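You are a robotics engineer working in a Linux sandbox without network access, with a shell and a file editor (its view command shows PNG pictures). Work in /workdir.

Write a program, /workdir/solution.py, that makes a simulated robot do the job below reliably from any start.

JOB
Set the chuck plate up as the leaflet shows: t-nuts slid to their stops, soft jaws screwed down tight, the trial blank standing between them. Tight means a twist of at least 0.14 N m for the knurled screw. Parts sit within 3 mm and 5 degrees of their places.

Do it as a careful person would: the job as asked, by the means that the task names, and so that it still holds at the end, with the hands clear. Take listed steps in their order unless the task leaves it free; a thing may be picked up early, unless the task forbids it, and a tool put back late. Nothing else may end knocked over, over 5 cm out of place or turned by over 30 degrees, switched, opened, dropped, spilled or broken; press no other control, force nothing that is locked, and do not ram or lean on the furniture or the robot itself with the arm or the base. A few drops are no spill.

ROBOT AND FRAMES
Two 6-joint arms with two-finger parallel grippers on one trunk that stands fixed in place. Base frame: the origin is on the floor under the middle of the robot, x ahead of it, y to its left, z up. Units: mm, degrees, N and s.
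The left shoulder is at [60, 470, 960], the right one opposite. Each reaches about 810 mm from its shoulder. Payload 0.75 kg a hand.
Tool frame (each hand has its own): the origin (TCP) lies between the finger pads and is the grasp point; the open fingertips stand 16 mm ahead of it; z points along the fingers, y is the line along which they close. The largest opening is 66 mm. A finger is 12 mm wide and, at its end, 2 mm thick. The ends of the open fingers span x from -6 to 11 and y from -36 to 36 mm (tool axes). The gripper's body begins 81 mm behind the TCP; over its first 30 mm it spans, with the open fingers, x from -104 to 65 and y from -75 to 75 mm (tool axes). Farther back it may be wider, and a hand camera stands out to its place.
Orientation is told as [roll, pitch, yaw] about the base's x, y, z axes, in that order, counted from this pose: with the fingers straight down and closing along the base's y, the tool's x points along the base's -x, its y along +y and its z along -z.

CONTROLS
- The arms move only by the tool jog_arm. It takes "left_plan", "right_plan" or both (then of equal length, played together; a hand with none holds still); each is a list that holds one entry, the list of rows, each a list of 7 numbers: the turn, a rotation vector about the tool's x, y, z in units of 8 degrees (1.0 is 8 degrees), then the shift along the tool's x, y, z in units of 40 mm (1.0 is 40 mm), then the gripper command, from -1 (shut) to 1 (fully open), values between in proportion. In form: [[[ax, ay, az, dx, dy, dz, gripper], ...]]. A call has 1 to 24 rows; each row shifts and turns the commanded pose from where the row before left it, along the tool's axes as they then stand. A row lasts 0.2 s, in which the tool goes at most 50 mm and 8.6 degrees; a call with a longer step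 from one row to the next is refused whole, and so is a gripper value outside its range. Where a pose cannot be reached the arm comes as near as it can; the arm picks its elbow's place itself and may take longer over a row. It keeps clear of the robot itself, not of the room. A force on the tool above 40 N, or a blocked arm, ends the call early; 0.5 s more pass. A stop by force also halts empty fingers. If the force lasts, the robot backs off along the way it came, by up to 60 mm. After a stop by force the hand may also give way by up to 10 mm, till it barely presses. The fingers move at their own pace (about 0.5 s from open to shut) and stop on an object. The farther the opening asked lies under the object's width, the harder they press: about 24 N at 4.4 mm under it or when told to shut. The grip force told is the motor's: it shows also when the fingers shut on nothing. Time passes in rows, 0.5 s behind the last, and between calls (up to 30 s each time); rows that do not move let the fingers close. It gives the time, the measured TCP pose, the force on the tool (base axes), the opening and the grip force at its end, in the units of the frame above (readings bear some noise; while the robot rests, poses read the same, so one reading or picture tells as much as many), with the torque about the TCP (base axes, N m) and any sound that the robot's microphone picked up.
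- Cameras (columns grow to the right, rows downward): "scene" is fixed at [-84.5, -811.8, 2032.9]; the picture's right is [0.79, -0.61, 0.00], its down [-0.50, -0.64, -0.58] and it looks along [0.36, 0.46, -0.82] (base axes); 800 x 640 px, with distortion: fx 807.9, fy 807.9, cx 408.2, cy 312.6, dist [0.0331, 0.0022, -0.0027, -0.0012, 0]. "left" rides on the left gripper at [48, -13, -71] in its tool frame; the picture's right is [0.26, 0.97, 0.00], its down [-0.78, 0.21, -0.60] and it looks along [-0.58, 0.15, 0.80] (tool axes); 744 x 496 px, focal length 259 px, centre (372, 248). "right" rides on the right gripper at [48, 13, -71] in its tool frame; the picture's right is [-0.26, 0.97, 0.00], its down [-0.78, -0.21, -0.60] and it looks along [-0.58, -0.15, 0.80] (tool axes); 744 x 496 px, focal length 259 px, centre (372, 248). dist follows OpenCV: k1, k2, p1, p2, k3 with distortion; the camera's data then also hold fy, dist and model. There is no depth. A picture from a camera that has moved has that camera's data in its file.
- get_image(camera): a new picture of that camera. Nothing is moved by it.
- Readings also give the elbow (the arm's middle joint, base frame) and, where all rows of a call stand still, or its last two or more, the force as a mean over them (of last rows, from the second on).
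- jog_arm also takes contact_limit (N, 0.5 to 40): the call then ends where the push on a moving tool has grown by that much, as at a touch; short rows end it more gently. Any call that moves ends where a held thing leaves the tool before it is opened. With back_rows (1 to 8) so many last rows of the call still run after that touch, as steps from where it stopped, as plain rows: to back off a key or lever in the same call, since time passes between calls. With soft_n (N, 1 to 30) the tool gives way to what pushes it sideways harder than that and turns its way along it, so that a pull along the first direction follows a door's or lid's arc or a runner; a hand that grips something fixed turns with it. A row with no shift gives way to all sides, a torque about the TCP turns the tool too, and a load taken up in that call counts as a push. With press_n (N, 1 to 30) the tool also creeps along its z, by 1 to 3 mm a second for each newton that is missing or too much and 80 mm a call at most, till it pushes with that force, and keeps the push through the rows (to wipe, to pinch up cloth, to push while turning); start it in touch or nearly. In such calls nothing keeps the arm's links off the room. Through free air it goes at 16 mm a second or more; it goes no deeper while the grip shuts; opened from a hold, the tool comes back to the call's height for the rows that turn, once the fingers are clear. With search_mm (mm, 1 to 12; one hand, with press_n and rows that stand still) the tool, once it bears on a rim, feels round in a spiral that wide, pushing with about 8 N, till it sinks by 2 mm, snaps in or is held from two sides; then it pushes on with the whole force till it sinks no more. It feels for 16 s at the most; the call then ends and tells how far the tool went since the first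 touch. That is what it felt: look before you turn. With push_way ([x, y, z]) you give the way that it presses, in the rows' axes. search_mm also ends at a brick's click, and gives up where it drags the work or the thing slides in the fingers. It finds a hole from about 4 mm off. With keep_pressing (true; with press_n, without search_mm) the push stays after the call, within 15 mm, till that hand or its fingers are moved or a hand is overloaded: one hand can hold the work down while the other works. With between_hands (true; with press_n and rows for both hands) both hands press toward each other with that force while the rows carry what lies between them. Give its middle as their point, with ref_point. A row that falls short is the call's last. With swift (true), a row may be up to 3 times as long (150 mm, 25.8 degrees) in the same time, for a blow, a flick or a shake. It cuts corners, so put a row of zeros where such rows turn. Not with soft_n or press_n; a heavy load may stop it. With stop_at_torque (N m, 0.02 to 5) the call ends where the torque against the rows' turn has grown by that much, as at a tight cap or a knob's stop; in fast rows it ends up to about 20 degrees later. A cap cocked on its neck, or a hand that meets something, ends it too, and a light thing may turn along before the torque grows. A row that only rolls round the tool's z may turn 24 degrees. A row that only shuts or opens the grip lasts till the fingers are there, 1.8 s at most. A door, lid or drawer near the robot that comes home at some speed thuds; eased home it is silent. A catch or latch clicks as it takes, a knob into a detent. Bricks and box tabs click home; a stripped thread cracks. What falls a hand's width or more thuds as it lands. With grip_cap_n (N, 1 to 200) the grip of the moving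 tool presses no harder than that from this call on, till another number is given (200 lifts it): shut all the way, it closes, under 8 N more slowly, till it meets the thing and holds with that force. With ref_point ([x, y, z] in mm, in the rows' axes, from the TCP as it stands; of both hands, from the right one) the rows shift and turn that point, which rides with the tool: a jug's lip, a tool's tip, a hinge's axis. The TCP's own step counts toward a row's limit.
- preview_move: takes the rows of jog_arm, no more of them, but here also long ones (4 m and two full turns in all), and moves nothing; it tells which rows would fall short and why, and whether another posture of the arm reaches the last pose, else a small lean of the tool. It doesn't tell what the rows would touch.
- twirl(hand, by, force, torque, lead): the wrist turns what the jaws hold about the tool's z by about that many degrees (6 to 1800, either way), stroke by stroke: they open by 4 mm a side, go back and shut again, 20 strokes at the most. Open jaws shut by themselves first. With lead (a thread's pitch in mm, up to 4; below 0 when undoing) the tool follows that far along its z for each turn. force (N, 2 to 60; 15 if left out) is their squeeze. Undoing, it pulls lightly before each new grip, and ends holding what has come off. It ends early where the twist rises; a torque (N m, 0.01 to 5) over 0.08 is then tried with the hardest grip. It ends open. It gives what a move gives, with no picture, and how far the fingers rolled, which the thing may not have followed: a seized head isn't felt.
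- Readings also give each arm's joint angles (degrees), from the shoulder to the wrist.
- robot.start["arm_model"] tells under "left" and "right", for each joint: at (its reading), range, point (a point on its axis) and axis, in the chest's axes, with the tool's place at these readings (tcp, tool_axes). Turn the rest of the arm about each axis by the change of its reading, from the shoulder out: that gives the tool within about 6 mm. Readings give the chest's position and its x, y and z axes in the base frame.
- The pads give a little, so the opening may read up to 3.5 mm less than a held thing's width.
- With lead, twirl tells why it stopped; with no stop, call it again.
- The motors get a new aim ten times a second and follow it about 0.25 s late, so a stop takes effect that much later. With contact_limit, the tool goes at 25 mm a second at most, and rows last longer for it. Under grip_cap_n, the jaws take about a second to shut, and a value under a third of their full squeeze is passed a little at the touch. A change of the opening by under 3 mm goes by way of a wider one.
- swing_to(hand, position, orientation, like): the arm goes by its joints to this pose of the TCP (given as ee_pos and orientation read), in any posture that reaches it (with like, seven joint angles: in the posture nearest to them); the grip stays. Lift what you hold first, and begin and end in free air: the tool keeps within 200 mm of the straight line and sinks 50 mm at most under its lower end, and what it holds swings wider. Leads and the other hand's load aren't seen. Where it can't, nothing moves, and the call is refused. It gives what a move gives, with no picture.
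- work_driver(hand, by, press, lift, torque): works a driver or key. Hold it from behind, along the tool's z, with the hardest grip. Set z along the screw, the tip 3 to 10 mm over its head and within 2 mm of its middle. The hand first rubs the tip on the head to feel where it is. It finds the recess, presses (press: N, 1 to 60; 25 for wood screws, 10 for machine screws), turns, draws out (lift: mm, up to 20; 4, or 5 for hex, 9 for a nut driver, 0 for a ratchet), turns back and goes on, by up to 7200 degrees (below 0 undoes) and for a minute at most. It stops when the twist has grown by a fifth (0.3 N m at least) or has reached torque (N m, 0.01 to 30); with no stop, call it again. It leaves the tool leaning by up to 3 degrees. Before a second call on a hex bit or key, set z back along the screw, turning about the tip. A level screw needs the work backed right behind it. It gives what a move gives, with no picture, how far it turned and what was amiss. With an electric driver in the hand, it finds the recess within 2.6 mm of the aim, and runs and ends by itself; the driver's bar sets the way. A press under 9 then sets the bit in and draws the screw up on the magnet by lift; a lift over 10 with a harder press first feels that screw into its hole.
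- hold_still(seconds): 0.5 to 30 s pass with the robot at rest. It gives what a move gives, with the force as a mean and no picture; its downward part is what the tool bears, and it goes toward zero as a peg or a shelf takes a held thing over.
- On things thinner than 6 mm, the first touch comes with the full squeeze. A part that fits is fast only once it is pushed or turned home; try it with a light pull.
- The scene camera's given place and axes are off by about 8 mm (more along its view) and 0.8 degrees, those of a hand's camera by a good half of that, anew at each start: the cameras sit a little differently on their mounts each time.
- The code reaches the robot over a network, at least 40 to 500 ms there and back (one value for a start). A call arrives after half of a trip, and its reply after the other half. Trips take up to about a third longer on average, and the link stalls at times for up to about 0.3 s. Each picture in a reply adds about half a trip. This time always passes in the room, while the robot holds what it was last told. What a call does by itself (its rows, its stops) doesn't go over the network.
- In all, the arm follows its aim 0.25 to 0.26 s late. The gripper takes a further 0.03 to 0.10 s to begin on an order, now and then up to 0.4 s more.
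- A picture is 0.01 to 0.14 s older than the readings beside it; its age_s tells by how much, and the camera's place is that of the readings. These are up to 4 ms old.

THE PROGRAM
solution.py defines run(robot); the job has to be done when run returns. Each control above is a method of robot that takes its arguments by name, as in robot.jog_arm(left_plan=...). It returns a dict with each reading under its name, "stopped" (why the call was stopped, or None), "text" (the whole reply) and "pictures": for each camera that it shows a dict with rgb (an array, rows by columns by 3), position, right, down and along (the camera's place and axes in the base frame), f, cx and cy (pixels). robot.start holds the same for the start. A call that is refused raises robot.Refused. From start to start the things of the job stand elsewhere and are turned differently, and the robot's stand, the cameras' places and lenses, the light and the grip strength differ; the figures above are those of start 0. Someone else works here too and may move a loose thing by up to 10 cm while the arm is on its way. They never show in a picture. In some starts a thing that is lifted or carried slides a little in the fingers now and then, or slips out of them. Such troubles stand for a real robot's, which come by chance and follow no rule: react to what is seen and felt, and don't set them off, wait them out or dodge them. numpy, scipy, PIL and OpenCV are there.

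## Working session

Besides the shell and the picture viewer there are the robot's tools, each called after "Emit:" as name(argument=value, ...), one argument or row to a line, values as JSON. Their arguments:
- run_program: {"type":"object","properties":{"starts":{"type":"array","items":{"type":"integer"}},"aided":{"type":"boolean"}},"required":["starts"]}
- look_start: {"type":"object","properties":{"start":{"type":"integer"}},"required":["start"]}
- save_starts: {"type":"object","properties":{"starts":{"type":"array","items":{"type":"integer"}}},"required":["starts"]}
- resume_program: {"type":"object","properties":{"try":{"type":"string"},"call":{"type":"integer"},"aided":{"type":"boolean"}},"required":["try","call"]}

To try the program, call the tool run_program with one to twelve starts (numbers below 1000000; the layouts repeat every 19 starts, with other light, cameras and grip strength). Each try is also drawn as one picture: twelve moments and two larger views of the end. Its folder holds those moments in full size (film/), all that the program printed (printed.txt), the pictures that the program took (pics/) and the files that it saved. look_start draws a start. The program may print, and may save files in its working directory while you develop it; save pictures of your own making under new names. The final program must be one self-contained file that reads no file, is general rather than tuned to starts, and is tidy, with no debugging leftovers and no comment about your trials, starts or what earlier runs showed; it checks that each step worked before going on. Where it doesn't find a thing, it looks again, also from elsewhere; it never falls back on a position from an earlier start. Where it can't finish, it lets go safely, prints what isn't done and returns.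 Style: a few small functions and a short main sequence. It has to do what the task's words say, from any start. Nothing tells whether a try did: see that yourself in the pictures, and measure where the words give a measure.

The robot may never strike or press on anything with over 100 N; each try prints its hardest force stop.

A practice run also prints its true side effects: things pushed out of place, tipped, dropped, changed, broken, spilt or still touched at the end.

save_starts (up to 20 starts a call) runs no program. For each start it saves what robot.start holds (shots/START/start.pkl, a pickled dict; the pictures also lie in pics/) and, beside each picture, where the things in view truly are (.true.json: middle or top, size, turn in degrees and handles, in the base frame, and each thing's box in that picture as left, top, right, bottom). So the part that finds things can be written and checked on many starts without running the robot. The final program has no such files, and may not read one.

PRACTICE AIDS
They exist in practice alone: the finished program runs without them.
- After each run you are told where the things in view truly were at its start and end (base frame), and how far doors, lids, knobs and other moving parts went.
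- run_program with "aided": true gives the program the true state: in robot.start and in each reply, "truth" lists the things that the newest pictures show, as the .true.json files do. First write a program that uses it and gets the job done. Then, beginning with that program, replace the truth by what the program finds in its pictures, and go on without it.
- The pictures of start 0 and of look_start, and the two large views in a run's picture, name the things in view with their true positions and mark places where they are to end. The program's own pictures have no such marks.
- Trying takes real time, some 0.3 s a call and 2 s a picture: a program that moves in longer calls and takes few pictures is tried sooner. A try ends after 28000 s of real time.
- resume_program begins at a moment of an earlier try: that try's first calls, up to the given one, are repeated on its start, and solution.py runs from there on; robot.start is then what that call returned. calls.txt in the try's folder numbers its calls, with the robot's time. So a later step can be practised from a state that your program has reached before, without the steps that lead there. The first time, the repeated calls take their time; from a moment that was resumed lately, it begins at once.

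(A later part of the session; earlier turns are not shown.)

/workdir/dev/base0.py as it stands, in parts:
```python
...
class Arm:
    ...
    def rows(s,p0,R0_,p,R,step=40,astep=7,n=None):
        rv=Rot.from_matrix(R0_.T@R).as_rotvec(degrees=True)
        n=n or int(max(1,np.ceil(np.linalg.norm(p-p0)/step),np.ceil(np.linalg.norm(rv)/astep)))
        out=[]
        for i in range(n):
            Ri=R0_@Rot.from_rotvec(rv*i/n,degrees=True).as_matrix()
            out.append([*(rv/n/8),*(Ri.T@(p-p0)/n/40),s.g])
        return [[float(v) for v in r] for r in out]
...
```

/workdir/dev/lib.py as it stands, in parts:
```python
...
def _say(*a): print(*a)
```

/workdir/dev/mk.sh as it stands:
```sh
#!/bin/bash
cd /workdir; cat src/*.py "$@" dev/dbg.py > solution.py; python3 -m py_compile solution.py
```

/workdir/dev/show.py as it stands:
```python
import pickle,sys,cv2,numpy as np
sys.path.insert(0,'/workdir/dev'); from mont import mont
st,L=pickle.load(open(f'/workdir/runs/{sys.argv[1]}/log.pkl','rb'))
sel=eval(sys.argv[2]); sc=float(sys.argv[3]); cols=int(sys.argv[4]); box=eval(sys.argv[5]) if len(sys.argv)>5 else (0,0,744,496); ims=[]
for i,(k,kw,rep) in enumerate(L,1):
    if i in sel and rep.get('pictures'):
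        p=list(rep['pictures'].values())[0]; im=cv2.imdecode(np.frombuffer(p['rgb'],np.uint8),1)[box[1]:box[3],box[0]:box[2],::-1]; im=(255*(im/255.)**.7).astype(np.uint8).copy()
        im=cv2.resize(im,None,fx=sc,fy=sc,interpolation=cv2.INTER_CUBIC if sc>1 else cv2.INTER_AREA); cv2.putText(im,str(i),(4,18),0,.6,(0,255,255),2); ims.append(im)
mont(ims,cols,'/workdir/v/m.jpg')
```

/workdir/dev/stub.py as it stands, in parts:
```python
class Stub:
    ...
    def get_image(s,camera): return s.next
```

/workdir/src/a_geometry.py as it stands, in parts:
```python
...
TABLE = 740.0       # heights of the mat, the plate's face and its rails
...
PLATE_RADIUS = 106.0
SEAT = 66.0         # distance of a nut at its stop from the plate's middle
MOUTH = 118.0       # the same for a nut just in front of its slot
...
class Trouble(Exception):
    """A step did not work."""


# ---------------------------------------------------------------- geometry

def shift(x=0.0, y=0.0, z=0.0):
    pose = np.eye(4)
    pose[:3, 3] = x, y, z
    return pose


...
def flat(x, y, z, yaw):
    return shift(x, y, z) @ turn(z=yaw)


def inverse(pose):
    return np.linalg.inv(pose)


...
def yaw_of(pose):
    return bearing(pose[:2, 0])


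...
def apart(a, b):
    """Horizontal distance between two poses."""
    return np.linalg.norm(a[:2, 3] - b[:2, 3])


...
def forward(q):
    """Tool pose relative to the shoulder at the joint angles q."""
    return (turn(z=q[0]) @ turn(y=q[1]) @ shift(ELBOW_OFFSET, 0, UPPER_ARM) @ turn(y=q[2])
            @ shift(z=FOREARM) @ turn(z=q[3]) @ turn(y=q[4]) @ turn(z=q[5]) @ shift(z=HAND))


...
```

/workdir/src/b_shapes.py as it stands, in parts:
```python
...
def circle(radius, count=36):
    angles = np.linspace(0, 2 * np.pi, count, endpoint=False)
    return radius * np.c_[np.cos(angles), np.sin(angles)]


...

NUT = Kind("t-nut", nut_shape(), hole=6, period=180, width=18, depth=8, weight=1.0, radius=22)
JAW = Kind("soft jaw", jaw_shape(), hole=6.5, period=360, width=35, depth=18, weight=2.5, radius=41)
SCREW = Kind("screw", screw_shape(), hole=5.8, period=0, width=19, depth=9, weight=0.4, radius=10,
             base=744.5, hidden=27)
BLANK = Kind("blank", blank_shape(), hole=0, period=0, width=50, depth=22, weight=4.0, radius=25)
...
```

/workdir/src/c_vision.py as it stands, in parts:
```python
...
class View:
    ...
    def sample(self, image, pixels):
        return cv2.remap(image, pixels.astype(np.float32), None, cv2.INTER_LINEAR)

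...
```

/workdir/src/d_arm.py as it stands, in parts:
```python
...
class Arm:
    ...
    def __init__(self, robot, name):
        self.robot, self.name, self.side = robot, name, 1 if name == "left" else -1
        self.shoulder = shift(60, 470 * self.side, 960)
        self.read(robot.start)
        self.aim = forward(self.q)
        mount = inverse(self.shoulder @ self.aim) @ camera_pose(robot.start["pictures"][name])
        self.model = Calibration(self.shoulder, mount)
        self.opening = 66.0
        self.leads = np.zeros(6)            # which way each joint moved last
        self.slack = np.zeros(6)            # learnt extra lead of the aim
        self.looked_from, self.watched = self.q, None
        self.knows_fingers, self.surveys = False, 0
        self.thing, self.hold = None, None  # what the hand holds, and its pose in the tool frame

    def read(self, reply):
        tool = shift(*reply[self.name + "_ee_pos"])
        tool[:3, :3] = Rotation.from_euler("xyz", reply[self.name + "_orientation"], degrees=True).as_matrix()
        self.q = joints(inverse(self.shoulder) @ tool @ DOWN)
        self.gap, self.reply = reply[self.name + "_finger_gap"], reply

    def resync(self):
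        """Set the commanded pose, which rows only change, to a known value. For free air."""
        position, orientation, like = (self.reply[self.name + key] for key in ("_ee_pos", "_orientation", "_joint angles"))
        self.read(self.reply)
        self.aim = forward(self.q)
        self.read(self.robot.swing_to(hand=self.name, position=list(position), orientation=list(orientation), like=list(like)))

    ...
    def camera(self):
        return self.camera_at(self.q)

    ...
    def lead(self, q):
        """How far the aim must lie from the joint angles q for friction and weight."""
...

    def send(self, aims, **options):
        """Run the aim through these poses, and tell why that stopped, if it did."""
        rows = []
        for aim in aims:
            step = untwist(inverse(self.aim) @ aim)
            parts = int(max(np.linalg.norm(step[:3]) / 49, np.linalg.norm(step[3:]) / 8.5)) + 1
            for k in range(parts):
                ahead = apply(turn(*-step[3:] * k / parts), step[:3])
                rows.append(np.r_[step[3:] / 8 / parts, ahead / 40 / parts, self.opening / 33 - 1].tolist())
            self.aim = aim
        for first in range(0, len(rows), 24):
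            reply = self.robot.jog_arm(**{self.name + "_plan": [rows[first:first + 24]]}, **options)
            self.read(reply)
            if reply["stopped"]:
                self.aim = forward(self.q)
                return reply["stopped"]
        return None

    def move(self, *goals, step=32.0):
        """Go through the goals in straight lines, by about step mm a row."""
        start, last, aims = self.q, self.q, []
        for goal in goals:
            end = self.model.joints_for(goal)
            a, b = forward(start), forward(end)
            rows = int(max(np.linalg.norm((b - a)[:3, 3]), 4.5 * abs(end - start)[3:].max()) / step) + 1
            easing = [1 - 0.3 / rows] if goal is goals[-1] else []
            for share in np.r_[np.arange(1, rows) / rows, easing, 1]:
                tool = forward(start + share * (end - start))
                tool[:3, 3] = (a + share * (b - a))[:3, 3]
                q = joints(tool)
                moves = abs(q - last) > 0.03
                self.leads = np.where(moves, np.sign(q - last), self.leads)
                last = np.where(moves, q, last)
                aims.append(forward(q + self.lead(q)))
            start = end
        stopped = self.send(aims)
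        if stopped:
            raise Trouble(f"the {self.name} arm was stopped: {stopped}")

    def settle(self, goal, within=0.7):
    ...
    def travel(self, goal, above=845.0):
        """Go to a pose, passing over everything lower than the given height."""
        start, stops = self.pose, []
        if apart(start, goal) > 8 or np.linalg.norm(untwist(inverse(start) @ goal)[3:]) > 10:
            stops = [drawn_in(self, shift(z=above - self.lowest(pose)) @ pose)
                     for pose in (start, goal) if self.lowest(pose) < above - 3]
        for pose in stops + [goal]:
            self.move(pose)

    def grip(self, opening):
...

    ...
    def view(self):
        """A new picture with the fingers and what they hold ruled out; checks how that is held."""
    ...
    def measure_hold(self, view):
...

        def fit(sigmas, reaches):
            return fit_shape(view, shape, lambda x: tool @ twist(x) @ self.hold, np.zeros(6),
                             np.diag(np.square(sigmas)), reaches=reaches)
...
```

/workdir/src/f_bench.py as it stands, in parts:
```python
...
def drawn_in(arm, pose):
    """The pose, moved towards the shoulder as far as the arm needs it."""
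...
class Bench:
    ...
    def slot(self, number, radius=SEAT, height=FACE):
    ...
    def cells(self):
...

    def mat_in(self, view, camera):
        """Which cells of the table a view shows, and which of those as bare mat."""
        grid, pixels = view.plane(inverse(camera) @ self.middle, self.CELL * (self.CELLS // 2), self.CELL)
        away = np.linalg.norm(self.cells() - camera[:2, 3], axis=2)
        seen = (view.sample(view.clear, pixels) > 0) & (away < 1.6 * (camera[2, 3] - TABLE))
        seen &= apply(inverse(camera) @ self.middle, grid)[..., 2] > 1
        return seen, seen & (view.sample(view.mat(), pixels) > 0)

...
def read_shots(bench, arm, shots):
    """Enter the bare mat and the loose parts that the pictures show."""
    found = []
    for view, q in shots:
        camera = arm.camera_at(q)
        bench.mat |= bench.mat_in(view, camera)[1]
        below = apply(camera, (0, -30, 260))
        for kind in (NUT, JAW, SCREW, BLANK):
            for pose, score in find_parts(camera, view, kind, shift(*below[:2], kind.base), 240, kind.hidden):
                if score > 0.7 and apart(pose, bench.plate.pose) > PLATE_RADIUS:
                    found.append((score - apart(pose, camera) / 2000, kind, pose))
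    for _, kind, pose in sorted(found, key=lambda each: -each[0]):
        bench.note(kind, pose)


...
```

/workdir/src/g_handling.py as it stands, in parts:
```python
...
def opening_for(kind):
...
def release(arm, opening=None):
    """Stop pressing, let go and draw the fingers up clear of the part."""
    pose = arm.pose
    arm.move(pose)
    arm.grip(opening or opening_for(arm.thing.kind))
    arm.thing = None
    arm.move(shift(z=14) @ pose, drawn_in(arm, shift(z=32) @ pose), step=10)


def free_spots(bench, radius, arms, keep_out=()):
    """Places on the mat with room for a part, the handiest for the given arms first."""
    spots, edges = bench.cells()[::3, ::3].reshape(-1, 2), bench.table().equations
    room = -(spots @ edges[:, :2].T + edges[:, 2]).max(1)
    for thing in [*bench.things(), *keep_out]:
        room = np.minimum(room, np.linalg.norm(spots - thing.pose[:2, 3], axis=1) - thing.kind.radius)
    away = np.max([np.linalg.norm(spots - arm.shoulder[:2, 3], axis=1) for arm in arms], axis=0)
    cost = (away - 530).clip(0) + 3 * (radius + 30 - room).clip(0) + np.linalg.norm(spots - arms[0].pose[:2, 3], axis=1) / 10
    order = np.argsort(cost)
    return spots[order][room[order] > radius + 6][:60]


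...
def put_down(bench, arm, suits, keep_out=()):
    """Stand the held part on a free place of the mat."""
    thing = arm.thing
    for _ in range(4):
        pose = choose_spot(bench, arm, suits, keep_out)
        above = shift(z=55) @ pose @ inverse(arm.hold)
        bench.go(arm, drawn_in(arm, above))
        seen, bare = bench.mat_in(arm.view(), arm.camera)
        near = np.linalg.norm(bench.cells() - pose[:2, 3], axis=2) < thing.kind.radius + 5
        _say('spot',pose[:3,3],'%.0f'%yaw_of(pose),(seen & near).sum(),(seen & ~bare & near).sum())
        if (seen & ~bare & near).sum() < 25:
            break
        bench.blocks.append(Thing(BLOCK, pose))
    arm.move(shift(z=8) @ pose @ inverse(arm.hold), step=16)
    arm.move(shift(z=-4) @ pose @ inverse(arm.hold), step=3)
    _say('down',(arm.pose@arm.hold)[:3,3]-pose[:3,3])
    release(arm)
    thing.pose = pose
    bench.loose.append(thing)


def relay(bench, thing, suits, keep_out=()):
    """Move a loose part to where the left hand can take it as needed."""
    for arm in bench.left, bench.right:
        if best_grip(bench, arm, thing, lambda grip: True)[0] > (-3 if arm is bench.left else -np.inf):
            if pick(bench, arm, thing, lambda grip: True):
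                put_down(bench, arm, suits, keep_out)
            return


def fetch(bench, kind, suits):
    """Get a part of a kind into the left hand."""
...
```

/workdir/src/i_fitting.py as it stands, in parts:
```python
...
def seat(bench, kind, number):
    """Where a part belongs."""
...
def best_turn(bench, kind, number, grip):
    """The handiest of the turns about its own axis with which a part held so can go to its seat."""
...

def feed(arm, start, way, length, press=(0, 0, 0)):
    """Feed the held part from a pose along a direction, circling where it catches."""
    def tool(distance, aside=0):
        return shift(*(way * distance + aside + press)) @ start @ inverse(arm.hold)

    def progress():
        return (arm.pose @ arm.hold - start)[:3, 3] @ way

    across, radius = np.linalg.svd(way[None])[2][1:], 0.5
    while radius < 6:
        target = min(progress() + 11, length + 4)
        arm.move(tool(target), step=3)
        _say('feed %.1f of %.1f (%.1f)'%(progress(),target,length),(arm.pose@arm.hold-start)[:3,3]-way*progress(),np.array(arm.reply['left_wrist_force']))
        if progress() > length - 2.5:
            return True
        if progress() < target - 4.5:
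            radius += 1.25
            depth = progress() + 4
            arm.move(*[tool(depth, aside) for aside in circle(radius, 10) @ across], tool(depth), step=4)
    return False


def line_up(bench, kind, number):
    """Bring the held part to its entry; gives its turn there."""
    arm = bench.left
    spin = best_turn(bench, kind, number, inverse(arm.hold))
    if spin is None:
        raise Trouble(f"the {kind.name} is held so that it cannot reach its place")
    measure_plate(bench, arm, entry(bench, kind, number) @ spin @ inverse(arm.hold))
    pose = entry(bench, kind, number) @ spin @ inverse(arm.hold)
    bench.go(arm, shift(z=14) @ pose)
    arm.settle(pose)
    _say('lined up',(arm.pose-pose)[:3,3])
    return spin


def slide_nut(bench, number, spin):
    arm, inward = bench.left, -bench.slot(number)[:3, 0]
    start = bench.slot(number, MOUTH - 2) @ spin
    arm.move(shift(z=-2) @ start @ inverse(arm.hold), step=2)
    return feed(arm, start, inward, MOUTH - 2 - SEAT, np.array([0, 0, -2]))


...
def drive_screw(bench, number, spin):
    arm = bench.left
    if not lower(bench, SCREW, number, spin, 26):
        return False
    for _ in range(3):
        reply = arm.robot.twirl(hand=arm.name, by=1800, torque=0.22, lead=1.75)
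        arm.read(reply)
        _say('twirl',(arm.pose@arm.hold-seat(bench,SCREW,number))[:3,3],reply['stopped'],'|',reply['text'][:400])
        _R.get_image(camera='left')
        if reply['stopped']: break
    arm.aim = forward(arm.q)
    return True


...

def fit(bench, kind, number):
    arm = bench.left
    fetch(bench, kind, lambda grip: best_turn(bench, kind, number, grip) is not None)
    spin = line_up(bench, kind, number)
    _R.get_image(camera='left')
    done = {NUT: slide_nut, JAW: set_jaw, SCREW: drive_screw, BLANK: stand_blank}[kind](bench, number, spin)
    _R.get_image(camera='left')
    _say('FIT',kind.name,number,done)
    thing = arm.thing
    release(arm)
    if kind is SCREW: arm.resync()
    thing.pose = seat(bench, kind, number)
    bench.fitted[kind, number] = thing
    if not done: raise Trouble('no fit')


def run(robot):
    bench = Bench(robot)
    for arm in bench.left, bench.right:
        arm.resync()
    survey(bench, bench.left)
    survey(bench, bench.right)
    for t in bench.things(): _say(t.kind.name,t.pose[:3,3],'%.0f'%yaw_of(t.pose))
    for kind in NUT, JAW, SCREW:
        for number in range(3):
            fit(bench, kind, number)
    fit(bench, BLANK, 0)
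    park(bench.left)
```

```bash
cd /workdir && cat > dev/calls.py <<'E'
import pickle,sys,numpy as np
st,L=pickle.load(open(f'/workdir/runs/{sys.argv[1]}/log.pkl','rb')); h=sys.argv[4] if len(sys.argv)>4 else 'left'
for i,(k,kw,r) in enumerate(L,1):
    if int(sys.argv[2])<=i<=int(sys.argv[3]):
        if k=='get_image': print(i,'pic'); continue
        pl=kw.get(h+'_plan'); n=len(pl[0]) if pl else 0
        print(i,k[:5],n,'%.1f'%r['time'],r[h+'_ee_pos'],r[h+'_orientation'],'F',r[h+'_wrist_force'],'T',r[h+'_torque'],r[h+'_finger_gap'],r[h+'_grasp_force'],(r['stopped'] or '')[:70],r.get('sound','') )
E
python3 dev/calls.py 012_start3 57 64; python3 dev/calls.py 012_start16 133 138;python3 dev/calls.py 012_start16 58 66; python3 dev/show.py 012_start16 '(61,66,75,88,136)' 0.8 2; python3 - <<'E'
import pickle
st,L=pickle.load(open('/workdir/runs/012_start3/log.pkl','rb')); print(L[-1][2]['text']); print(L[-1][1])
E
```

```text
57 jog_a 2 92.2 [408.1, 389.1, 787.0] [0.7, -8.4, -9.6] F [-1.6, -0.2, 1.1] T [-0.02, 0.08, -0.02] 34.0 0.0  
58 jog_a 3 93.3 [406.7, 388.9, 774.7] [0.6, -8.6, -9.8] F [-0.4, 0.4, 0.6] T [0.01, 0.04, 0.0] 34.0 0.0  
59 jog_a 2 94.3 [407.4, 388.9, 774.5] [0.7, -8.1, -9.9] F [-3.2, 0.1, 0.8] T [0.01, -0.04, 0.0] 34.0 0.0  
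60 jog_a 2 95.5 [407.7, 388.7, 774.5] [0.7, -8.1, -9.9] F [-1.5, 0.3, 0.1] T [0.01, 0.0, 0.0] 17.8 23.0  
61 pic
62 jog_a 4 97.1 [407.6, 388.8, 801.6] [0.7, -7.8, -9.9] F [0.3, -0.1, -3.5] T [-0.03, -0.07, -0.01] 17.8 23.5  
63 jog_a 3 98.5 [407.9, 388.9, 834.7] [0.8, -8.0, -9.9] F [-0.4, 0.5, -1.9] T [-0.01, -0.07, 0.03] 0.0 18.3  
64 jog_a 10 99.3 [410.6, 388.0, 836.4] [0.8, -8.4, -9.9] F [1.1, 0.1, 0.8] T [0.05, 0.04, 0.01] 0.0 17.8 stopped in row 2 (left hand): the held thing left the tool; the comman 
133 jog_a 2 244.1 [343.8, 275.0, 788.5] [-2.2, -2.2, 16.7] F [0.4, -0.3, 2.1] T [0.04, 0.05, 0.06] 33.8 0.0  
134 jog_a 3 245.7 [343.3, 275.6, 775.6] [-2.2, -2.2, 16.7] F [-0.5, -0.7, 1.4] T [0.06, 0.08, 0.02] 33.8 0.1  
135 jog_a 2 247.2 [343.6, 276.2, 775.6] [-2.0, -2.4, 16.8] F [1.6, -1.2, 5.9] T [-0.07, 0.16, 0.02] 17.6 28.6  
136 pic
137 jog_a 4 249.8 [344.6, 277.3, 803.4] [-2.0, -2.5, 17.1] F [0.3, -0.2, -2.2] T [-0.03, -0.06, 0.01] 0.0 22.3  
138 jog_a 3 251.1 [344.7, 277.5, 805.9] [-2.0, -2.6, 17.1] F [-0.6, 0.1, 0.8] T [0.03, 0.05, 0.02] 0.0 22.7 stopped in row 1 (left hand): the held thing left the tool; the comman 
58 jog_a 3 117.0 [405.9, 510.1, 774.9] [0.8, -2.9, 0.5] F [0.6, 1.4, -0.1] T [0.0, 0.08, -0.01] 33.8 0.0  
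59 jog_a 2 118.4 [406.5, 509.7, 775.5] [0.7, -3.0, 0.4] F [-0.4, -0.8, -1.8] T [0.01, -0.04, -0.03] 33.8 0.2  
60 jog_a 2 119.9 [407.0, 509.8, 775.8] [0.7, -3.1, 0.4] F [0.6, 0.8, -0.5] T [-0.02, 0.04, 0.0] 17.6 28.9  
61 pic
62 jog_a 4 122.4 [406.5, 509.9, 803.0] [0.7, -2.9, 0.4] F [0.3, -0.3, -2.8] T [0.05, -0.09, -0.04] 17.6 29.0  
63 jog_a 3 124.1 [406.0, 509.8, 834.5] [0.7, -2.9, 0.4] F [0.1, -0.2, -2.6] T [0.04, -0.08, -0.01] 17.6 29.1  
64 jog_a 15 128.1 [513.8, 91.5, 833.7] [-1.8, -2.1, 13.8] F [-3.8, 4.9, -1.5] T [-0.01, -0.03, -0.03] 17.6 29.4  
65 jog_a 2 129.4 [515.3, 93.3, 829.2] [-1.9, -2.1, 14.3] F [5.4, -4.3, -2.2] T [0.06, 0.02, 0.01] 17.6 29.0  
66 pic
time: 99.3
left_ee_pos: [410.6, 388.0, 836.4]
left_orientation: [0.8, -8.4, -9.9]
left_wrist_force: [1.1, 0.1, 0.8]
left_torque: [0.05, 0.04, 0.01]
left_finger_gap: 0.0
left_grasp_force: 17.8
left_joint angles: [13.9, 11.1, 0.0, 123.1, -2.3, 37.6, 5.8]
left_elbow: [173.0, 442.0, 1243.2]
right_ee_pos: [305.0, -414.1, 976.4]
right_orientation: [2.4, 0.4, -3.1]
right_wrist_force: [0.9, 0.6, 0.6]
right_torque: [-0.03, 0.04, 0.0]
right_finger_gap: 65.9
right_grasp_force: 0.1
right_joint angles: [11.0, -18.1, 0.0, 125.1, 2.5, 72.8, 13.2]
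right_elbow: [24.2, -476.9, 1264.0]
left joints allow a turn about the tool's z of: [180.0, -170.0]
chest position: [0.0, -0.0, 960.0]
chest axes: [[1.0, 0.0, 0.0], [0.0, 1.0, 0.0], [0.0, 0.0, 1.0]]
stopped in row 2 (left hand): the held thing left the tool; the commanded pose is now the measured one
{'left_plan': [[[0.0073711108388677254, 0.10830805020547883, 0.10172495476258557, -0.24516325773923597, -0.7029309002560218, 0.1939488072901348, -1.0], [0.02235279559094464, -0.008957866972268285, 0.10484092370574649, -0.33121270134466985, -0.6982574301012023, 0.031136052343531163, -1.0], [0.019742663184716444, -0.010739486104512815, 0.10169965566700831, -0.3406175404603502, -0.6918062949128807, 0.03260125844783701, -1.0], [0.017546805163798095, -0.012802606266136315, 0.09835846435154438, -0.3497491269639994, -0.6853962800742192, 0.03392527313868001, -1.0], [0.015801148663214963, -0.015077330824737814, 0.09481855904463697, -0.35854513280204825, -0.6790671553444032, 0.03516948610276529, -1.0], [0.014527250338583262, -0.017492735730593498, 0.09107909575166376, -0.3669418055419129, -0.6728403686969798, 0.03639369016422833, -1.0], [0.013734729556718785, -0.01997858044520767, 0.08713395490605619, -0.37487052653854674, -0.666721209349069, 0.037654341587492014, -1.0], [0.013423010927292678, -0.022465734667527746, 0.08296545850827095, -0.3822472200840096, -0.6606968594454031, 0.03900299794116861, -1.0], [0.009462148238016851, -0.017172883115076195, 0.05545581637243569, -0.27236481834343207, -0.45846725080629086, 0.028439090787063036, -1.0], [0.004117635925971913, -0.007713179763527706, 0.02307405145915722, -0.11806784635415254, -0.19533332420289753, 0.012585443994763778, -1.0]]]}
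```

View /workdir/v/m.jpg

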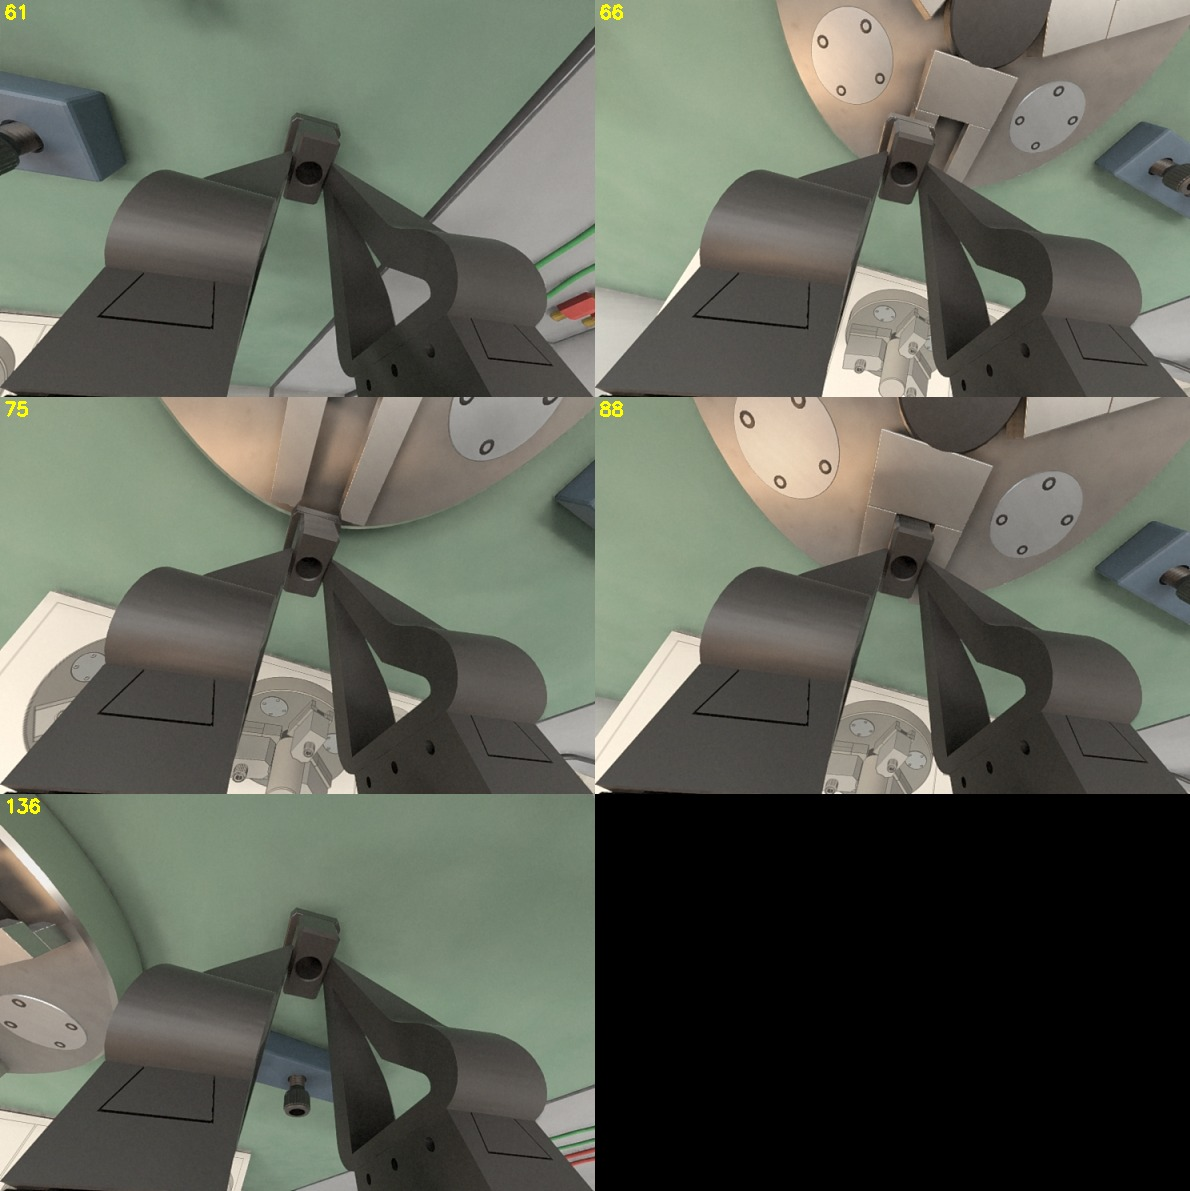

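```bash
cd /workdir && python3 - <<'E'
def sub(p,a,b,n=1):
    s=open(p).read(); assert a in s,(p,a); open(p,'w').write(s.replace(a,b))
sub('src/a_geometry.py','''    """A step did not work."""
''','''    """A step did not work."""


class Stopped(Trouble):
    """A move was cut short, or the hand lost what it held."""
''')
sub('src/d_arm.py','''        """Run the aim through these poses, and tell why that stopped, if it did."""''','''        """Run the aim through these poses."""''')
sub('src/d_arm.py','''    def send(self, aims, **options):''','''    def send(self, aims):''')
sub('src/d_arm.py','''[rows[first:first + 24]]}, **options)
            self.read(reply)
            if reply["stopped"]:
                self.aim = forward(self.q)
                return reply["stopped"]
        return None
''','''[rows[first:first + 24]]})
            self.read(reply)
            if reply["stopped"]:
                self.aim, self.in_step = forward(self.q), False
            if reply["stopped"] or self.has_lost():
                raise Stopped(f"the {self.name} arm: {reply['stopped'] or 'the part left the fingers'}")

    def has_lost(self):
        return self.thing is not None and self.gap < self.thing.kind.width - 5
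''')
sub('src/d_arm.py','''        stopped = self.send(aims)
        if stopped:
            raise Trouble(f"the {self.name} arm was stopped: {stopped}")
''','''        self.send(aims)
''')
sub('src/d_arm.py','''        self.read(self.reply)
        self.aim = forward(self.q)
''','''        self.read(self.reply)
        self.aim, self.in_step = forward(self.q), True
''')
sub('src/d_arm.py','''        self.aim = forward(self.q)
        mount =''','''        self.aim, self.in_step = forward(self.q), False
        mount =''')
sub('src/d_arm.py','''        start, stops = self.pose, []
''','''        if not self.in_step:
            self.resync()
        start, stops = self.pose, []
''')
sub('src/f_bench.py','''        bench.mat |= bench.mat_in(view, camera)[1]
''','''        seen, bare = bench.mat_in(view, camera)
        bench.mat |= bare
''')
sub('src/f_bench.py','''                if score > 0.7 and apart(pose, bench.plate.pose) > PLATE_RADIUS:''','''                near = seen & bench.within(pose, 80)
                on_mat = near.any() and bare[near].mean() > 0.25
                if score > 0.7 and on_mat and apart(pose, bench.plate.pose) > PLATE_RADIUS:''')
sub('src/f_bench.py','''    def mat_in(self''','''    def within(self, pose, radius):
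        return np.linalg.norm(self.cells() - pose[:2, 3], axis=2) < radius

    def mat_in(self''')
sub('src/f_bench.py','''        away = np.linalg.norm(self.cells() - camera[:2, 3], axis=2)
        seen = (view.sample(view.clear, pixels) > 0) & (away < 1.6 * (camera[2, 3] - TABLE))''','''        seen = (view.sample(view.clear, pixels) > 0) & self.within(camera, 1.6 * (camera[2, 3] - TABLE))''')
sub('src/g_handling.py','np.linalg.norm(bench.cells() - pose[:2, 3], axis=2) < thing.kind.radius + 5','bench.within(pose, thing.kind.radius + 5)')
sub('src/g_handling.py','''def free_spots(''','''def recover(bench):
    """After a stop: enter a part that was lost as lying under the hand, and lift the hand clear."""
    for arm in bench.left, bench.right:
        if arm.has_lost():
            thing, arm.thing = arm.thing, None
            pose = arm.pose @ arm.hold
            _say('DROPPED',thing.kind.name,pose[:3,3])
            thing.pose = flat(*pose[:2, 3], thing.kind.base, yaw_of(pose))
            bench.loose.append(thing)
            arm.move(drawn_in(arm, shift(z=25) @ arm.pose))


def free_spots(''')
sub('src/b_shapes.py','width=18, depth=8','width=18, depth=9')
s=open('src/i_fitting.py').read()
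a=s.index('def feed('); b=s.index('def line_up')
s=s[:a]+'''def feed(arm, start, way, length, press=(0, 0, 0)):
    """Feed the held part from a pose along a direction, circling where it catches."""
    def tool(distance, aside=0):
        return shift(*(way * distance + aside + press)) @ start @ inverse(arm.hold)

    def progress():
        return (arm.pose @ arm.hold - start)[:3, 3] @ way

    across, radius = np.linalg.svd(way[None])[2][1:], 0.5
    while radius < 6:
        before = progress()
        target = min(before + 11, length + 5)
        arm.move(tool(target), step=3)
        _say('feed %.1f of %.1f (%.1f)'%(progress(),target,length),(arm.pose@arm.hold-start)[:3,3]-way*progress(),np.array(arm.reply['left_wrist_force']))
        if progress() > length - 3:
            return True
        if progress() < before + 4:
            radius += 1.25
            depth = progress() + 4
            arm.move(*[tool(depth, aside) for aside in circle(radius, 10) @ across], tool(depth), step=4)
    return False


'''+s[b:]
s=s.replace('''    return feed(arm, start, inward, MOUTH - 2 - SEAT, np.array([0, 0, -2]))
''','''    if not feed(arm, start, inward, 16, np.array([0, 0, -2])):
        return False
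    inside = arm.pose @ arm.hold
    return feed(arm, inside, inward, (bench.slot(number) - inside)[:3, 3] @ inward)
''')
a=s.index('def fit('); b=s.index('def run(')
s=s[:a]+'''def fit(bench, kind, number):
    arm = bench.left
    for _ in range(4):
        try:
            if not arm.thing:
                fetch(bench, kind, lambda grip: best_turn(bench, kind, number, grip) is not None)
            spin = line_up(bench, kind, number)
            done = {NUT: slide_nut, JAW: set_jaw, SCREW: drive_screw, BLANK: stand_blank}[kind](bench, number, spin)
            break
        except Stopped as e:
            _say('STOP',e)
            recover(bench)
    _R.get_image(camera='left')
    _say('FIT',kind.name,number,done)
    thing = arm.thing
    release(arm)
    thing.pose = seat(bench, kind, number)
    bench.fitted[kind, number] = thing
    if not done: raise Trouble('no fit')


'''+s[b:]
s=s.replace('''    for arm in bench.left, bench.right:
        arm.resync()
''','')
s=s.replace("    arm.aim = forward(arm.q)\n    return True","    arm.aim, arm.in_step, arm.opening = forward(arm.q + arm.lead(arm.q)), False, arm.gap\n    return True")
s=s.replace("reply['text'][:400]","reply['text'][-400:].replace('\\n',' ; ')")
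open('src/i_fitting.py','w').write(s)
sub('src/g_handling.py','''    arm.move(pose)
    arm.grip(opening or opening_for(arm.thing.kind))
    arm.thing = None
''','''    arm.move(pose)
    opening, arm.thing = opening or opening_for(arm.thing.kind), None
    arm.grip(opening)
''')
E
dev/mk.sh
```

```text
(no output)
```

Emit:
run_program(
  starts=[3,16,22],
  aided=true,
)

```text
start 3: the program ran to its end; ended at 145 s after 99 calls; force stops 0; side effects: none; picture: runs/013_start3/film.png
truly, at the start (base frame, mm): bare chuck plate middle [447.0, 160.0, 761.0], turned -17.0 degrees; t-nut middle [341.0, 447.0, 754.0], turned -48.0 degrees; soft jaw middle [395.0, -26.0, 757.0], turned 157.0 degrees; t-nut middle [346.0, 385.0, 754.0], turned -30.0 degrees; soft jaw middle [401.0, -152.0, 757.0], turned -154.0 degrees; t-nut middle [406.0, 391.0, 754.0], turned -9.0 degrees; soft jaw middle [337.0, -276.0, 757.0], turned 145.0 degrees; trial blank middle [506.0, -34.0, 777.0], turned 77.0 degrees; knurled screw middle [491.0, 450.0, 765.0], turned -90.0 degrees; knurled screw middle [491.0, 400.0, 765.0], turned -90.0 degrees; knurled screw middle [492.0, 350.0, 765.0], turned -90.0 degrees; screw holder middle [491.0, 400.0, 751.0], turned -90.0 degrees; leaflet middle [753.0, 219.0, 873.0], turned -76.0 degrees
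truly, at the end (base frame, mm): bare chuck plate middle [447.0, 160.0, 761.0], turned -17.0 degrees; t-nut middle [432.0, 376.0, 751.0], turned -101.0 degrees; soft jaw middle [395.0, -26.0, 757.0], turned 157.0 degrees; t-nut middle [270.0, 426.0, 754.0], turned -33.0 degrees; soft jaw middle [401.0, -152.0, 757.0], turned -154.0 degrees; soft jaw middle [337.0, -276.0, 757.0], turned 145.0 degrees; trial blank middle [506.0, -34.0, 777.0], turned 77.0 degrees; knurled screw middle [491.0, 450.0, 765.0], turned -90.0 degrees; knurled screw middle [491.0, 400.0, 765.0], turned -90.0 degrees; knurled screw middle [492.0, 350.0, 765.0], turned -90.0 degrees; screw holder middle [491.0, 400.0, 751.0], turned -90.0 degrees; leaflet middle [753.0, 219.0, 873.0], turned -76.0 degrees
Traceback (most recent call last):
  File "solution.py", line 1264, in run
    try: _run(_R)
         ~~~~^^^^
  File "solution.py", line 1234, in run
    fit(bench, kind, number)
    ~~~^^^^^^^^^^^^^^^^^^^^^
  File "solution.py", line 1211, in fit
    fetch(bench, kind, lambda grip: best_turn(bench, kind, number, grip) is not None)
    ~~~~~^^^^^^^^^^^^^^^^^^^^^^^^^^^^^^^^^^^^^^^^^^^^^^^^^^^^^^^^^^^^^^^^^^^^^^^^^^^^
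  File "solution.py", line 1059, in fetch
    raise Trouble(f"no {kind.name} could be taken up")
<run_path>.Trouble: no t-nut could be taken up

start 16: the program ran to its end; ended at 189 s after 100 calls; force stops 0; side effects: none; picture: runs/013_start16/film.png
truly, at the start (base frame, mm): bare chuck plate middle [441.0, 106.0, 761.0], turned -104.0 degrees; t-nut middle [403.0, 509.0, 754.0], turned 2.0 degrees; soft jaw middle [442.0, -87.0, 757.0], turned -18.0 degrees; t-nut middle [334.0, 438.0, 754.0], turned 26.0 degrees; soft jaw middle [303.0, -179.0, 757.0], turned -173.0 degrees; t-nut middle [342.0, 282.0, 754.0], turned 19.0 degrees; soft jaw middle [314.0, -276.0, 757.0], turned 157.0 degrees; trial blank middle [558.0, -138.0, 777.0], turned 104.0 degrees; knurled screw middle [426.0, 384.0, 765.0], turned -84.0 degrees; knurled screw middle [431.0, 334.0, 765.0], turned -84.0 degrees; knurled screw middle [436.0, 284.0, 765.0], turned -84.0 degrees; screw holder middle [431.0, 334.0, 751.0], turned -84.0 degrees
truly, at the end (base frame, mm): bare chuck plate middle [441.0, 106.0, 761.0], turned -104.0 degrees; t-nut middle [504.0, 124.0, 780.0], turned 16.0 degrees; soft jaw middle [442.0, -87.0, 757.0], turned -18.0 degrees; t-nut middle [329.0, 436.0, 754.0], turned 26.0 degrees; soft jaw middle [303.0, -179.0, 757.0], turned -173.0 degrees; t-nut middle [342.0, 282.0, 754.0], turned 19.0 degrees; soft jaw middle [314.0, -276.0, 757.0], turned 157.0 degrees; trial blank middle [558.0, -138.0, 777.0], turned 104.0 degrees; knurled screw middle [426.0, 384.0, 765.0], turned -84.0 degrees; knurled screw middle [431.0, 334.0, 765.0], turned -84.0 degrees; screw holder middle [431.0, 334.0, 751.0], turned -84.0 degrees;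 green sensor lead middle [383.0, 755.0, 743.0]
~~~^^^^^^^^^^^^^^^^^^^^^
  File "solution.py", line 1217, in fit
    recover(bench)
    ~~~~~~~^^^^^^^
  File "solution.py", line 987, in recover
    arm.move(drawn_in(arm, shift(z=25) @ arm.pose))
    ~~~~~~~~^^^^^^^^^^^^^^^^^^^^^^^^^^^^^^^^^^^^^^^
  File "solution.py", line 532, in move
    self.send(aims)
    ~~~~~~~~~^^^^^^
  File "solution.py", line 510, in send
    raise Stopped(f"the {self.name} arm: {reply['stopped'] or 'the part left the fingers'}")
<run_path>.Stopped: the left arm: stopped in row 1 (left hand): the held thing left the tool; the commanded pose is now the measured one

start 22: the program ran to its end; ended at 582 s after 324 calls; force stops 0; side effects: cj screw2 is still touched; picture: runs/013_start22/film.png
truly, at the start (base frame, mm): bare chuck plate middle [447.0, 160.0, 761.0], turned -17.0 degrees; t-nut middle [341.0, 447.0, 754.0], turned -48.0 degrees; soft jaw middle [395.0, -26.0, 757.0], turned 157.0 degrees; t-nut middle [346.0, 385.0, 754.0], turned -30.0 degrees; soft jaw middle [401.0, -152.0, 757.0], turned -154.0 degrees; t-nut middle [406.0, 391.0, 754.0], turned -9.0 degrees; soft jaw middle [337.0, -276.0, 757.0], turned 145.0 degrees; trial blank middle [506.0, -34.0, 777.0], turned 77.0 degrees; knurled screw middle [491.0, 450.0, 765.0], turned -90.0 degrees; knurled screw middle [491.0, 400.0, 765.0], turned -90.0 degrees; knurled screw middle [492.0, 350.0, 765.0], turned -90.0 degrees; screw holder middle [491.0, 400.0, 751.0], turned -90.0 degrees; leaflet middle [753.0, 219.0, 873.0], turned -76.0 degrees
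truly, at the end (base frame, mm): bare chuck plate middle [447.0, 160.0, 761.0], turned -17.0 degrees; soft jaw middle [507.0, 142.0, 799.0], turned -18.0 degrees; soft jaw middle [434.0, 219.0, 799.0], turned 103.0 degrees; trial blank middle [506.0, -34.0, 777.0], turned 77.0 degrees; knurled screw middle [491.0, 450.0, 765.0], turned -90.0 degrees; knurled screw middle [491.0, 400.0, 765.0], turned -90.0 degrees; knurled screw middle [512.0, 140.0, 813.0], turned 61.0 degrees; leaflet middle [753.0, 219.0, 873.0], turned -76.0 degrees; screw holder middle [491.0, 400.0, 751.0], turned -90.0 degrees
File "solution.py", line 1264, in run
    try: _run(_R)
         ~~~~^^^^
  File "solution.py", line 1234, in run
    fit(bench, kind, number)
    ~~~^^^^^^^^^^^^^^^^^^^^^
  File "solution.py", line 1221, in fit
    release(arm)
    ~~~~~~~^^^^^
  File "solution.py", line 972, in release
    arm.move(pose)
    ~~~~~~~~^^^^^^
  File "solution.py", line 532, in move
    self.send(aims)
    ~~~~~~~~~^^^^^^
  File "solution.py", line 510, in send
    raise Stopped(f"the {self.name} arm: {reply['stopped'] or 'the part left the fingers'}")
<run_path>.Stopped: the left arm: the part left the fingers
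```

```bash
cd /workdir && cat > dev/n.sh <<'E'
#!/bin/bash
# notes of a run, filtered: n.sh RUN [egrep -v pattern] [from-call]
awk -v from=${3:-0} '{n=substr($1,2)+0; if ($0 ~ /^\[/ && n>=from) print}' /workdir/runs/$1/notes.txt | egrep -v "${2:-xxxx}" | cut -c1-${W:-170} | sed 's/  */ /g'
E
chmod +x dev/n.sh; dev/n.sh 013_start3 'block|found|grip|gap' 51; echo; dev/n.sh 013_start16 'block|found|grip|gap' 51; echo; W=600 dev/n.sh 013_start22 'block|found|grip|gap' 120
```

```text
[65 104s] hold t-nut [-0.05 -0. -0.03 0.05 -0.09 -0.01] 0.89 [-0. 0.01 -0.08 0.1 -0.2 -0.01] 0.89
[65 104s] plate [ 0.21 -0.7 0.21] tries 1 from [-80. 0. 24.]
[68 108s] lined up [-0.02 0.4 -0.2 ]
[70 111s] feed 10.6 of 11.5 (16.0) [-0.05 -0.16 -1.4 ] [ 6.8 -3.9 -1.6]
[71 113s] feed 20.2 of 21.0 (16.0) [-0.07 -0.23 -1.38] [ 4.5 -3.7 -1.4]
[72 114s] feed 9.9 of 11.0 (29.8) [ 0.03 0.1 -0.04] [ 4.7 -3.4 -1.4]
[73 116s] feed 19.9 of 20.9 (29.8) [0.09 0.31 0.22] [ 4.8 -3.7 -1.2]
[74 117s] feed 29.3 of 30.9 (29.8) [0.06 0.19 0.37] [ 4.9 -2.9 -2.8]
[75 117s] FIT t-nut 0 True
[98 144s] STOP the left arm: stopped in row 10 (left hand): the held thing left the tool; the commanded pose is now the measured one
[98 144s] DROPPED t-nut [404.81 230.75 802.25]

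[65 132s] hold t-nut [-0.02 0.02 0.06 -0.16 -0.05 0.03] 0.88 [-0.17 0.04 0.3 -0.41 0.1 0.05] 0.89
[65 132s] plate [ 1.04 -1.71 0.16] tries 1 from [-40. -40. 24.]
[72 143s] lined up [-0.52 0.31 -2.32]
[74 147s] feed 9.5 of 11.0 (16.0) [-0.02 0.08 -0.92] [ 3.1 -2.5 -2.5]
[75 150s] feed 18.7 of 20.5 (16.0) [-0.01 0.02 -0.84] [ 5.8 -3.9 -1.6]
[76 152s] feed 9.5 of 11.0 (31.3) [-0.02 0.08 0.05] [ 5.1 -3.5 -1.8]
[77 154s] feed 18.7 of 20.5 (31.3) [-0.11 0.38 0.15] [ 5. -3.3 -1.6]
[78 155s] feed 26.6 of 29.7 (31.3) [-0.06 0.21 -0.03] [ 4.6 -1.9 -1.3]
[79 157s] feed 32.2 of 36.3 (31.3) [-0.21 0.74 0.44] [ 5.3 -3.4 -4.6]
[80 157s] FIT t-nut 0 True
[99 188s] STOP the left arm: the part left the fingers
[99 188s] DROPPED t-nut [323.36 437.24 806.96]

[128 218s] hold t-nut [-0.05 -0.3 0. 0.19 -0.18 -0.03] 0.68 [-0.45 -0.13 1.57 0.2 -3.7 0.19] 0.69
[128 218s] plate [-0.67 0.42 -0.08] tries 1 from [80. 80. 66.]
[135 228s] lined up [-0.93 0.6 -0.52]
[137 232s] feed -0.2 of 10.6 (16.0) [-0.68 0.75 -0.97] [-2.7 -0.4 5.6]
[139 238s] feed 14.0 of 15.0 (16.0) [ 1.04 -1.15 -0.91] [ 3.4 -4.6 -2.1]
[140 239s] feed 9.7 of 11.0 (36.0) [ 0.34 -0.38 0.15] [ 0.5 -2.4 -1.7]
[141 241s] feed 19.2 of 20.7 (36.0) [ 0.18 -0.2 0.2 ] [-1.9 2.4 0.5]
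[142 243s] feed 24.0 of 30.2 (36.0) [ 0.03 -0.04 0.13] [ 1.1 -3.2 8. ]
[143 245s] feed 35.2 of 35.0 (36.0) [ 0.11 -0.12 0.17] [-1.3 1. -0.9]
[144 245s] FIT t-nut 2 True
[166 281s] hold soft jaw [ 0.03 -0.07 -0.08 -0.01 0.05 0.11] 0.79 [ 0.07 -0.11 -0.28 0.01 0.06 0.18] 0.79
[166 281s] plate [-0.03 1.47 0.05] tries 1 from [-40. 0. 8.]
[169 286s] lined up [ 0.43 0.1 -0.22]
[170 288s] feed 9.8 of 11.2 (16.0) [ 2.32 -0.01 0. ] [ 1.2 -1.5 -0.8]
[171 290s] feed 16.1 of 20.8 (16.0) [ 2.38 -0.81 0. ] [-0.3 1. 5.2]
[173 292s] FIT soft jaw 0 True
[195 327s] hold soft jaw [-0.02 -0.07 -0.11 0.03 -0.08 -0.05] 0.71 [-0.01 -0.07 -0.21 0.02 -0.12 -0.06] 0.72
[195 327s] spot [304. -4. 740.] -155 143 0
[197 332s] down [ 0.19 0.37 -0.48]
[220 369s] hold soft jaw [-0.04 0.07 0.12 0.02 -0.02 0.1 ] 0.80 [-0.08 0.09 0.3 0.05 -0.06 0.13] 0.81
[220 369s] plate [ 0.8 -1.82 0.07] tries 1 from [ 0. -40. 29.]
[224 376s] lined up [-0.05 0.37 0.58]
[225 377s] feed 10.5 of 10.4 (16.0) [0.43 0.86 0. ] [ 0.7 -0.1 -0.7]
[226 379s] feed 16.2 of 21.0 (16.0) [1.13 0.83 0. ] [-3. 3.3 15.2]
[228 381s] FIT soft jaw 1 True
[248 414s] hold soft jaw [-0.08 -0.08 0.13 -0.01 0.02 0.05] 0.52 [-0.24 -0.44 0.71 -0.04 -0.17 -0.08] 0.59
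[248 414s] spot [304. -4. 740.] 144 131 0
[250 418s] down [ 1.65 1.15 -0.57]
[276 460s] hold soft jaw [ 0.18 0.01 -0.13 -0.06 0.16 0.14] 0.61 [ 0.32 -0.03 -0.59 -0.1 0.45 0.24] 0.64
[276 460s] plate [0. 2.49 0.02] tries 1 from [40. 40. 29.]
[283 469s] lined up [-0.12 1.18 -0.93]
[284 471s] feed 4.6 of 11.9 (16.0) [ 2.1 -1.95 0. ] [-2.1 2.8 8. ]
[286 477s] feed 4.5 of 15.5 (16.0) [ 2.01 -3.36 0. ] [-5.5 3.9 15.4]
[288 482s] feed 16.2 of 17.8 (16.0) [-0.67 -1.83 0. ] [-1.4 0. 0.2]
[290 484s] FIT soft jaw 2 True
[311 516s] hold screw [-0.06 -0.01 0.02 -0.23 -0.21 0. ] 0.85 [-0.49 -0.16 -0.8 0.58 5.41 -0.04] 0.77
[311 516s] plate [ 0.81 -1.23 0.04] tries 1 from [0. 0. 8.]
[317 525s] lined up [-0.58 1.03 0.52]
[318 527s] feed 9.8 of 10.5 (26.0) [ 0.81 -0.6 0. ] [-0.1 0.4 -0.1]
[319 528s] feed 22.4 of 20.8 (26.0) [ 0.15 -0.78 0. ] [-0.3 0.5 0.3]
[320 530s] feed 26.1 of 31.0 (26.0) [ 1.93 -0.3 0. ] [-1.1 1.5 10.2]
[323 579s] FIT screw 0 True
```

```bash
cd /workdir && grep twirl runs/013_start22/notes.txt | cut -c1-900; python3 dev/calls.py 013_start22 315 325; python3 - <<'E'
import pickle
st,L=pickle.load(open('/workdir/runs/013_start22/log.pkl','rb')); print(L[320][2]['text'][-900:]); print([k for k in L[320][2] if not k.startswith(('left','right'))])
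E
python3 dev/show.py 013_start22 '(128,173,276,311,322,323)' 0.8 2
```

```text
[321 579s] twirl [ 3.33 -1.64 15.79] the grip shut on nothing |  [0.7, -0.4, 0.0] ; right_mean force: [0.09, 0.04, -0.03] ; right_torque: [0.03, 0.02, -0.01] ; right_finger_gap: 50.8 ; right_grasp_force: 0.0 ; right_joint angles: [10.9, -18.1, 0.0, 125.0, 2.2, 73.0, 12.8] ; right_elbow: [23.9, -477.1, 1264.1] ; chest position: [0.0, -0.1, 960.0] ; chest axes: [[1.0, 0.0, 0.0], [0.0, 1.0, 0.0], [0.0, 0.0, 1.0]] ; fingers rolled: 209.0 ; strokes: 4 ; stopped: the grip shut on nothing
315 jog_a 2 522.3 [510.3, 138.7, 869.5] [1.2, -0.4, -31.4] F [2.0, -1.0, -1.4] T [0.07, 0.01, -0.01] 17.3 27.8  
316 jog_a 2 523.6 [509.8, 138.6, 865.4] [1.4, -0.5, -31.4] F [0.5, -0.7, -0.2] T [0.06, 0.06, 0.01] 17.3 28.0  
317 jog_a 2 524.8 [509.6, 139.8, 867.6] [1.2, -0.2, -31.4] F [-3.6, 3.8, -0.8] T [-0.01, -0.06, 0.03] 17.3 27.8  
318 jog_a 5 526.7 [510.9, 138.3, 857.3] [1.1, -0.6, -30.8] F [-0.1, 0.4, -0.1] T [0.04, 0.05, 0.04] 17.3 28.2  
319 jog_a 5 528.5 [510.3, 137.8, 844.7] [1.3, -0.4, -31.1] F [-0.3, 0.5, 0.3] T [0.03, 0.08, 0.01] 17.3 28.1  
320 jog_a 4 530.2 [512.0, 138.5, 840.9] [1.1, -0.6, -31.0] F [-1.1, 1.5, 10.2] T [0.09, 0.12, 0.01] 17.3 28.3  
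321 twirl 0 579.1 [514.2, 137.1, 849.8] [1.0, -0.3, -3.5] F [-1.0, 0.8, 1.4] T [0.04, 0.02, 0.02] 0.0 22.4 the grip shut on nothing 
322 pic
323 pic
324 jog_a 2 581.4 [514.3, 137.1, 849.7] [1.0, -0.3, -3.5] F [0.1, 0.5, 1.2] T [0.05, 0.03, -0.02] 0.0 21.6  
time: 579.1
left_ee_pos: [514.2, 137.1, 849.8]
left_orientation: [1.0, -0.3, -3.5]
left_wrist_force: [-1.0, 0.8, 1.4]
left_mean force: [-0.21, 0.13, 0.53]
left_torque: [0.04, 0.02, 0.02]
left_finger_gap: 0.0
left_grasp_force: 22.4
left_joint angles: [36.6, 50.4, 0.0, 50.3, -1.0, 79.6, 33.3]
left_elbow: [276.0, 310.1, 1105.0]
right_ee_pos: [305.4, -415.6, 976.7]
right_orientation: [2.1, 0.3, -2.7]
right_wrist_force: [0.7, -0.4, 0.0]
right_mean force: [0.09, 0.04, -0.03]
right_torque: [0.03, 0.02, -0.01]
right_finger_gap: 50.8
right_grasp_force: 0.0
right_joint angles: [10.9, -18.1, 0.0, 125.0, 2.2, 73.0, 12.8]
right_elbow: [23.9, -477.1, 1264.1]
chest position: [0.0, -0.1, 960.0]
chest axes: [[1.0, 0.0, 0.0], [0.0, 1.0, 0.0], [0.0, 0.0, 1.0]]
fingers rolled: 209.0
strokes: 4
stopped: the grip shut on nothing
['stopped', 'text', 'time', 'chest position', 'chest axes', 'fingers rolled', 'strokes', 'truth', 'pictures']
```

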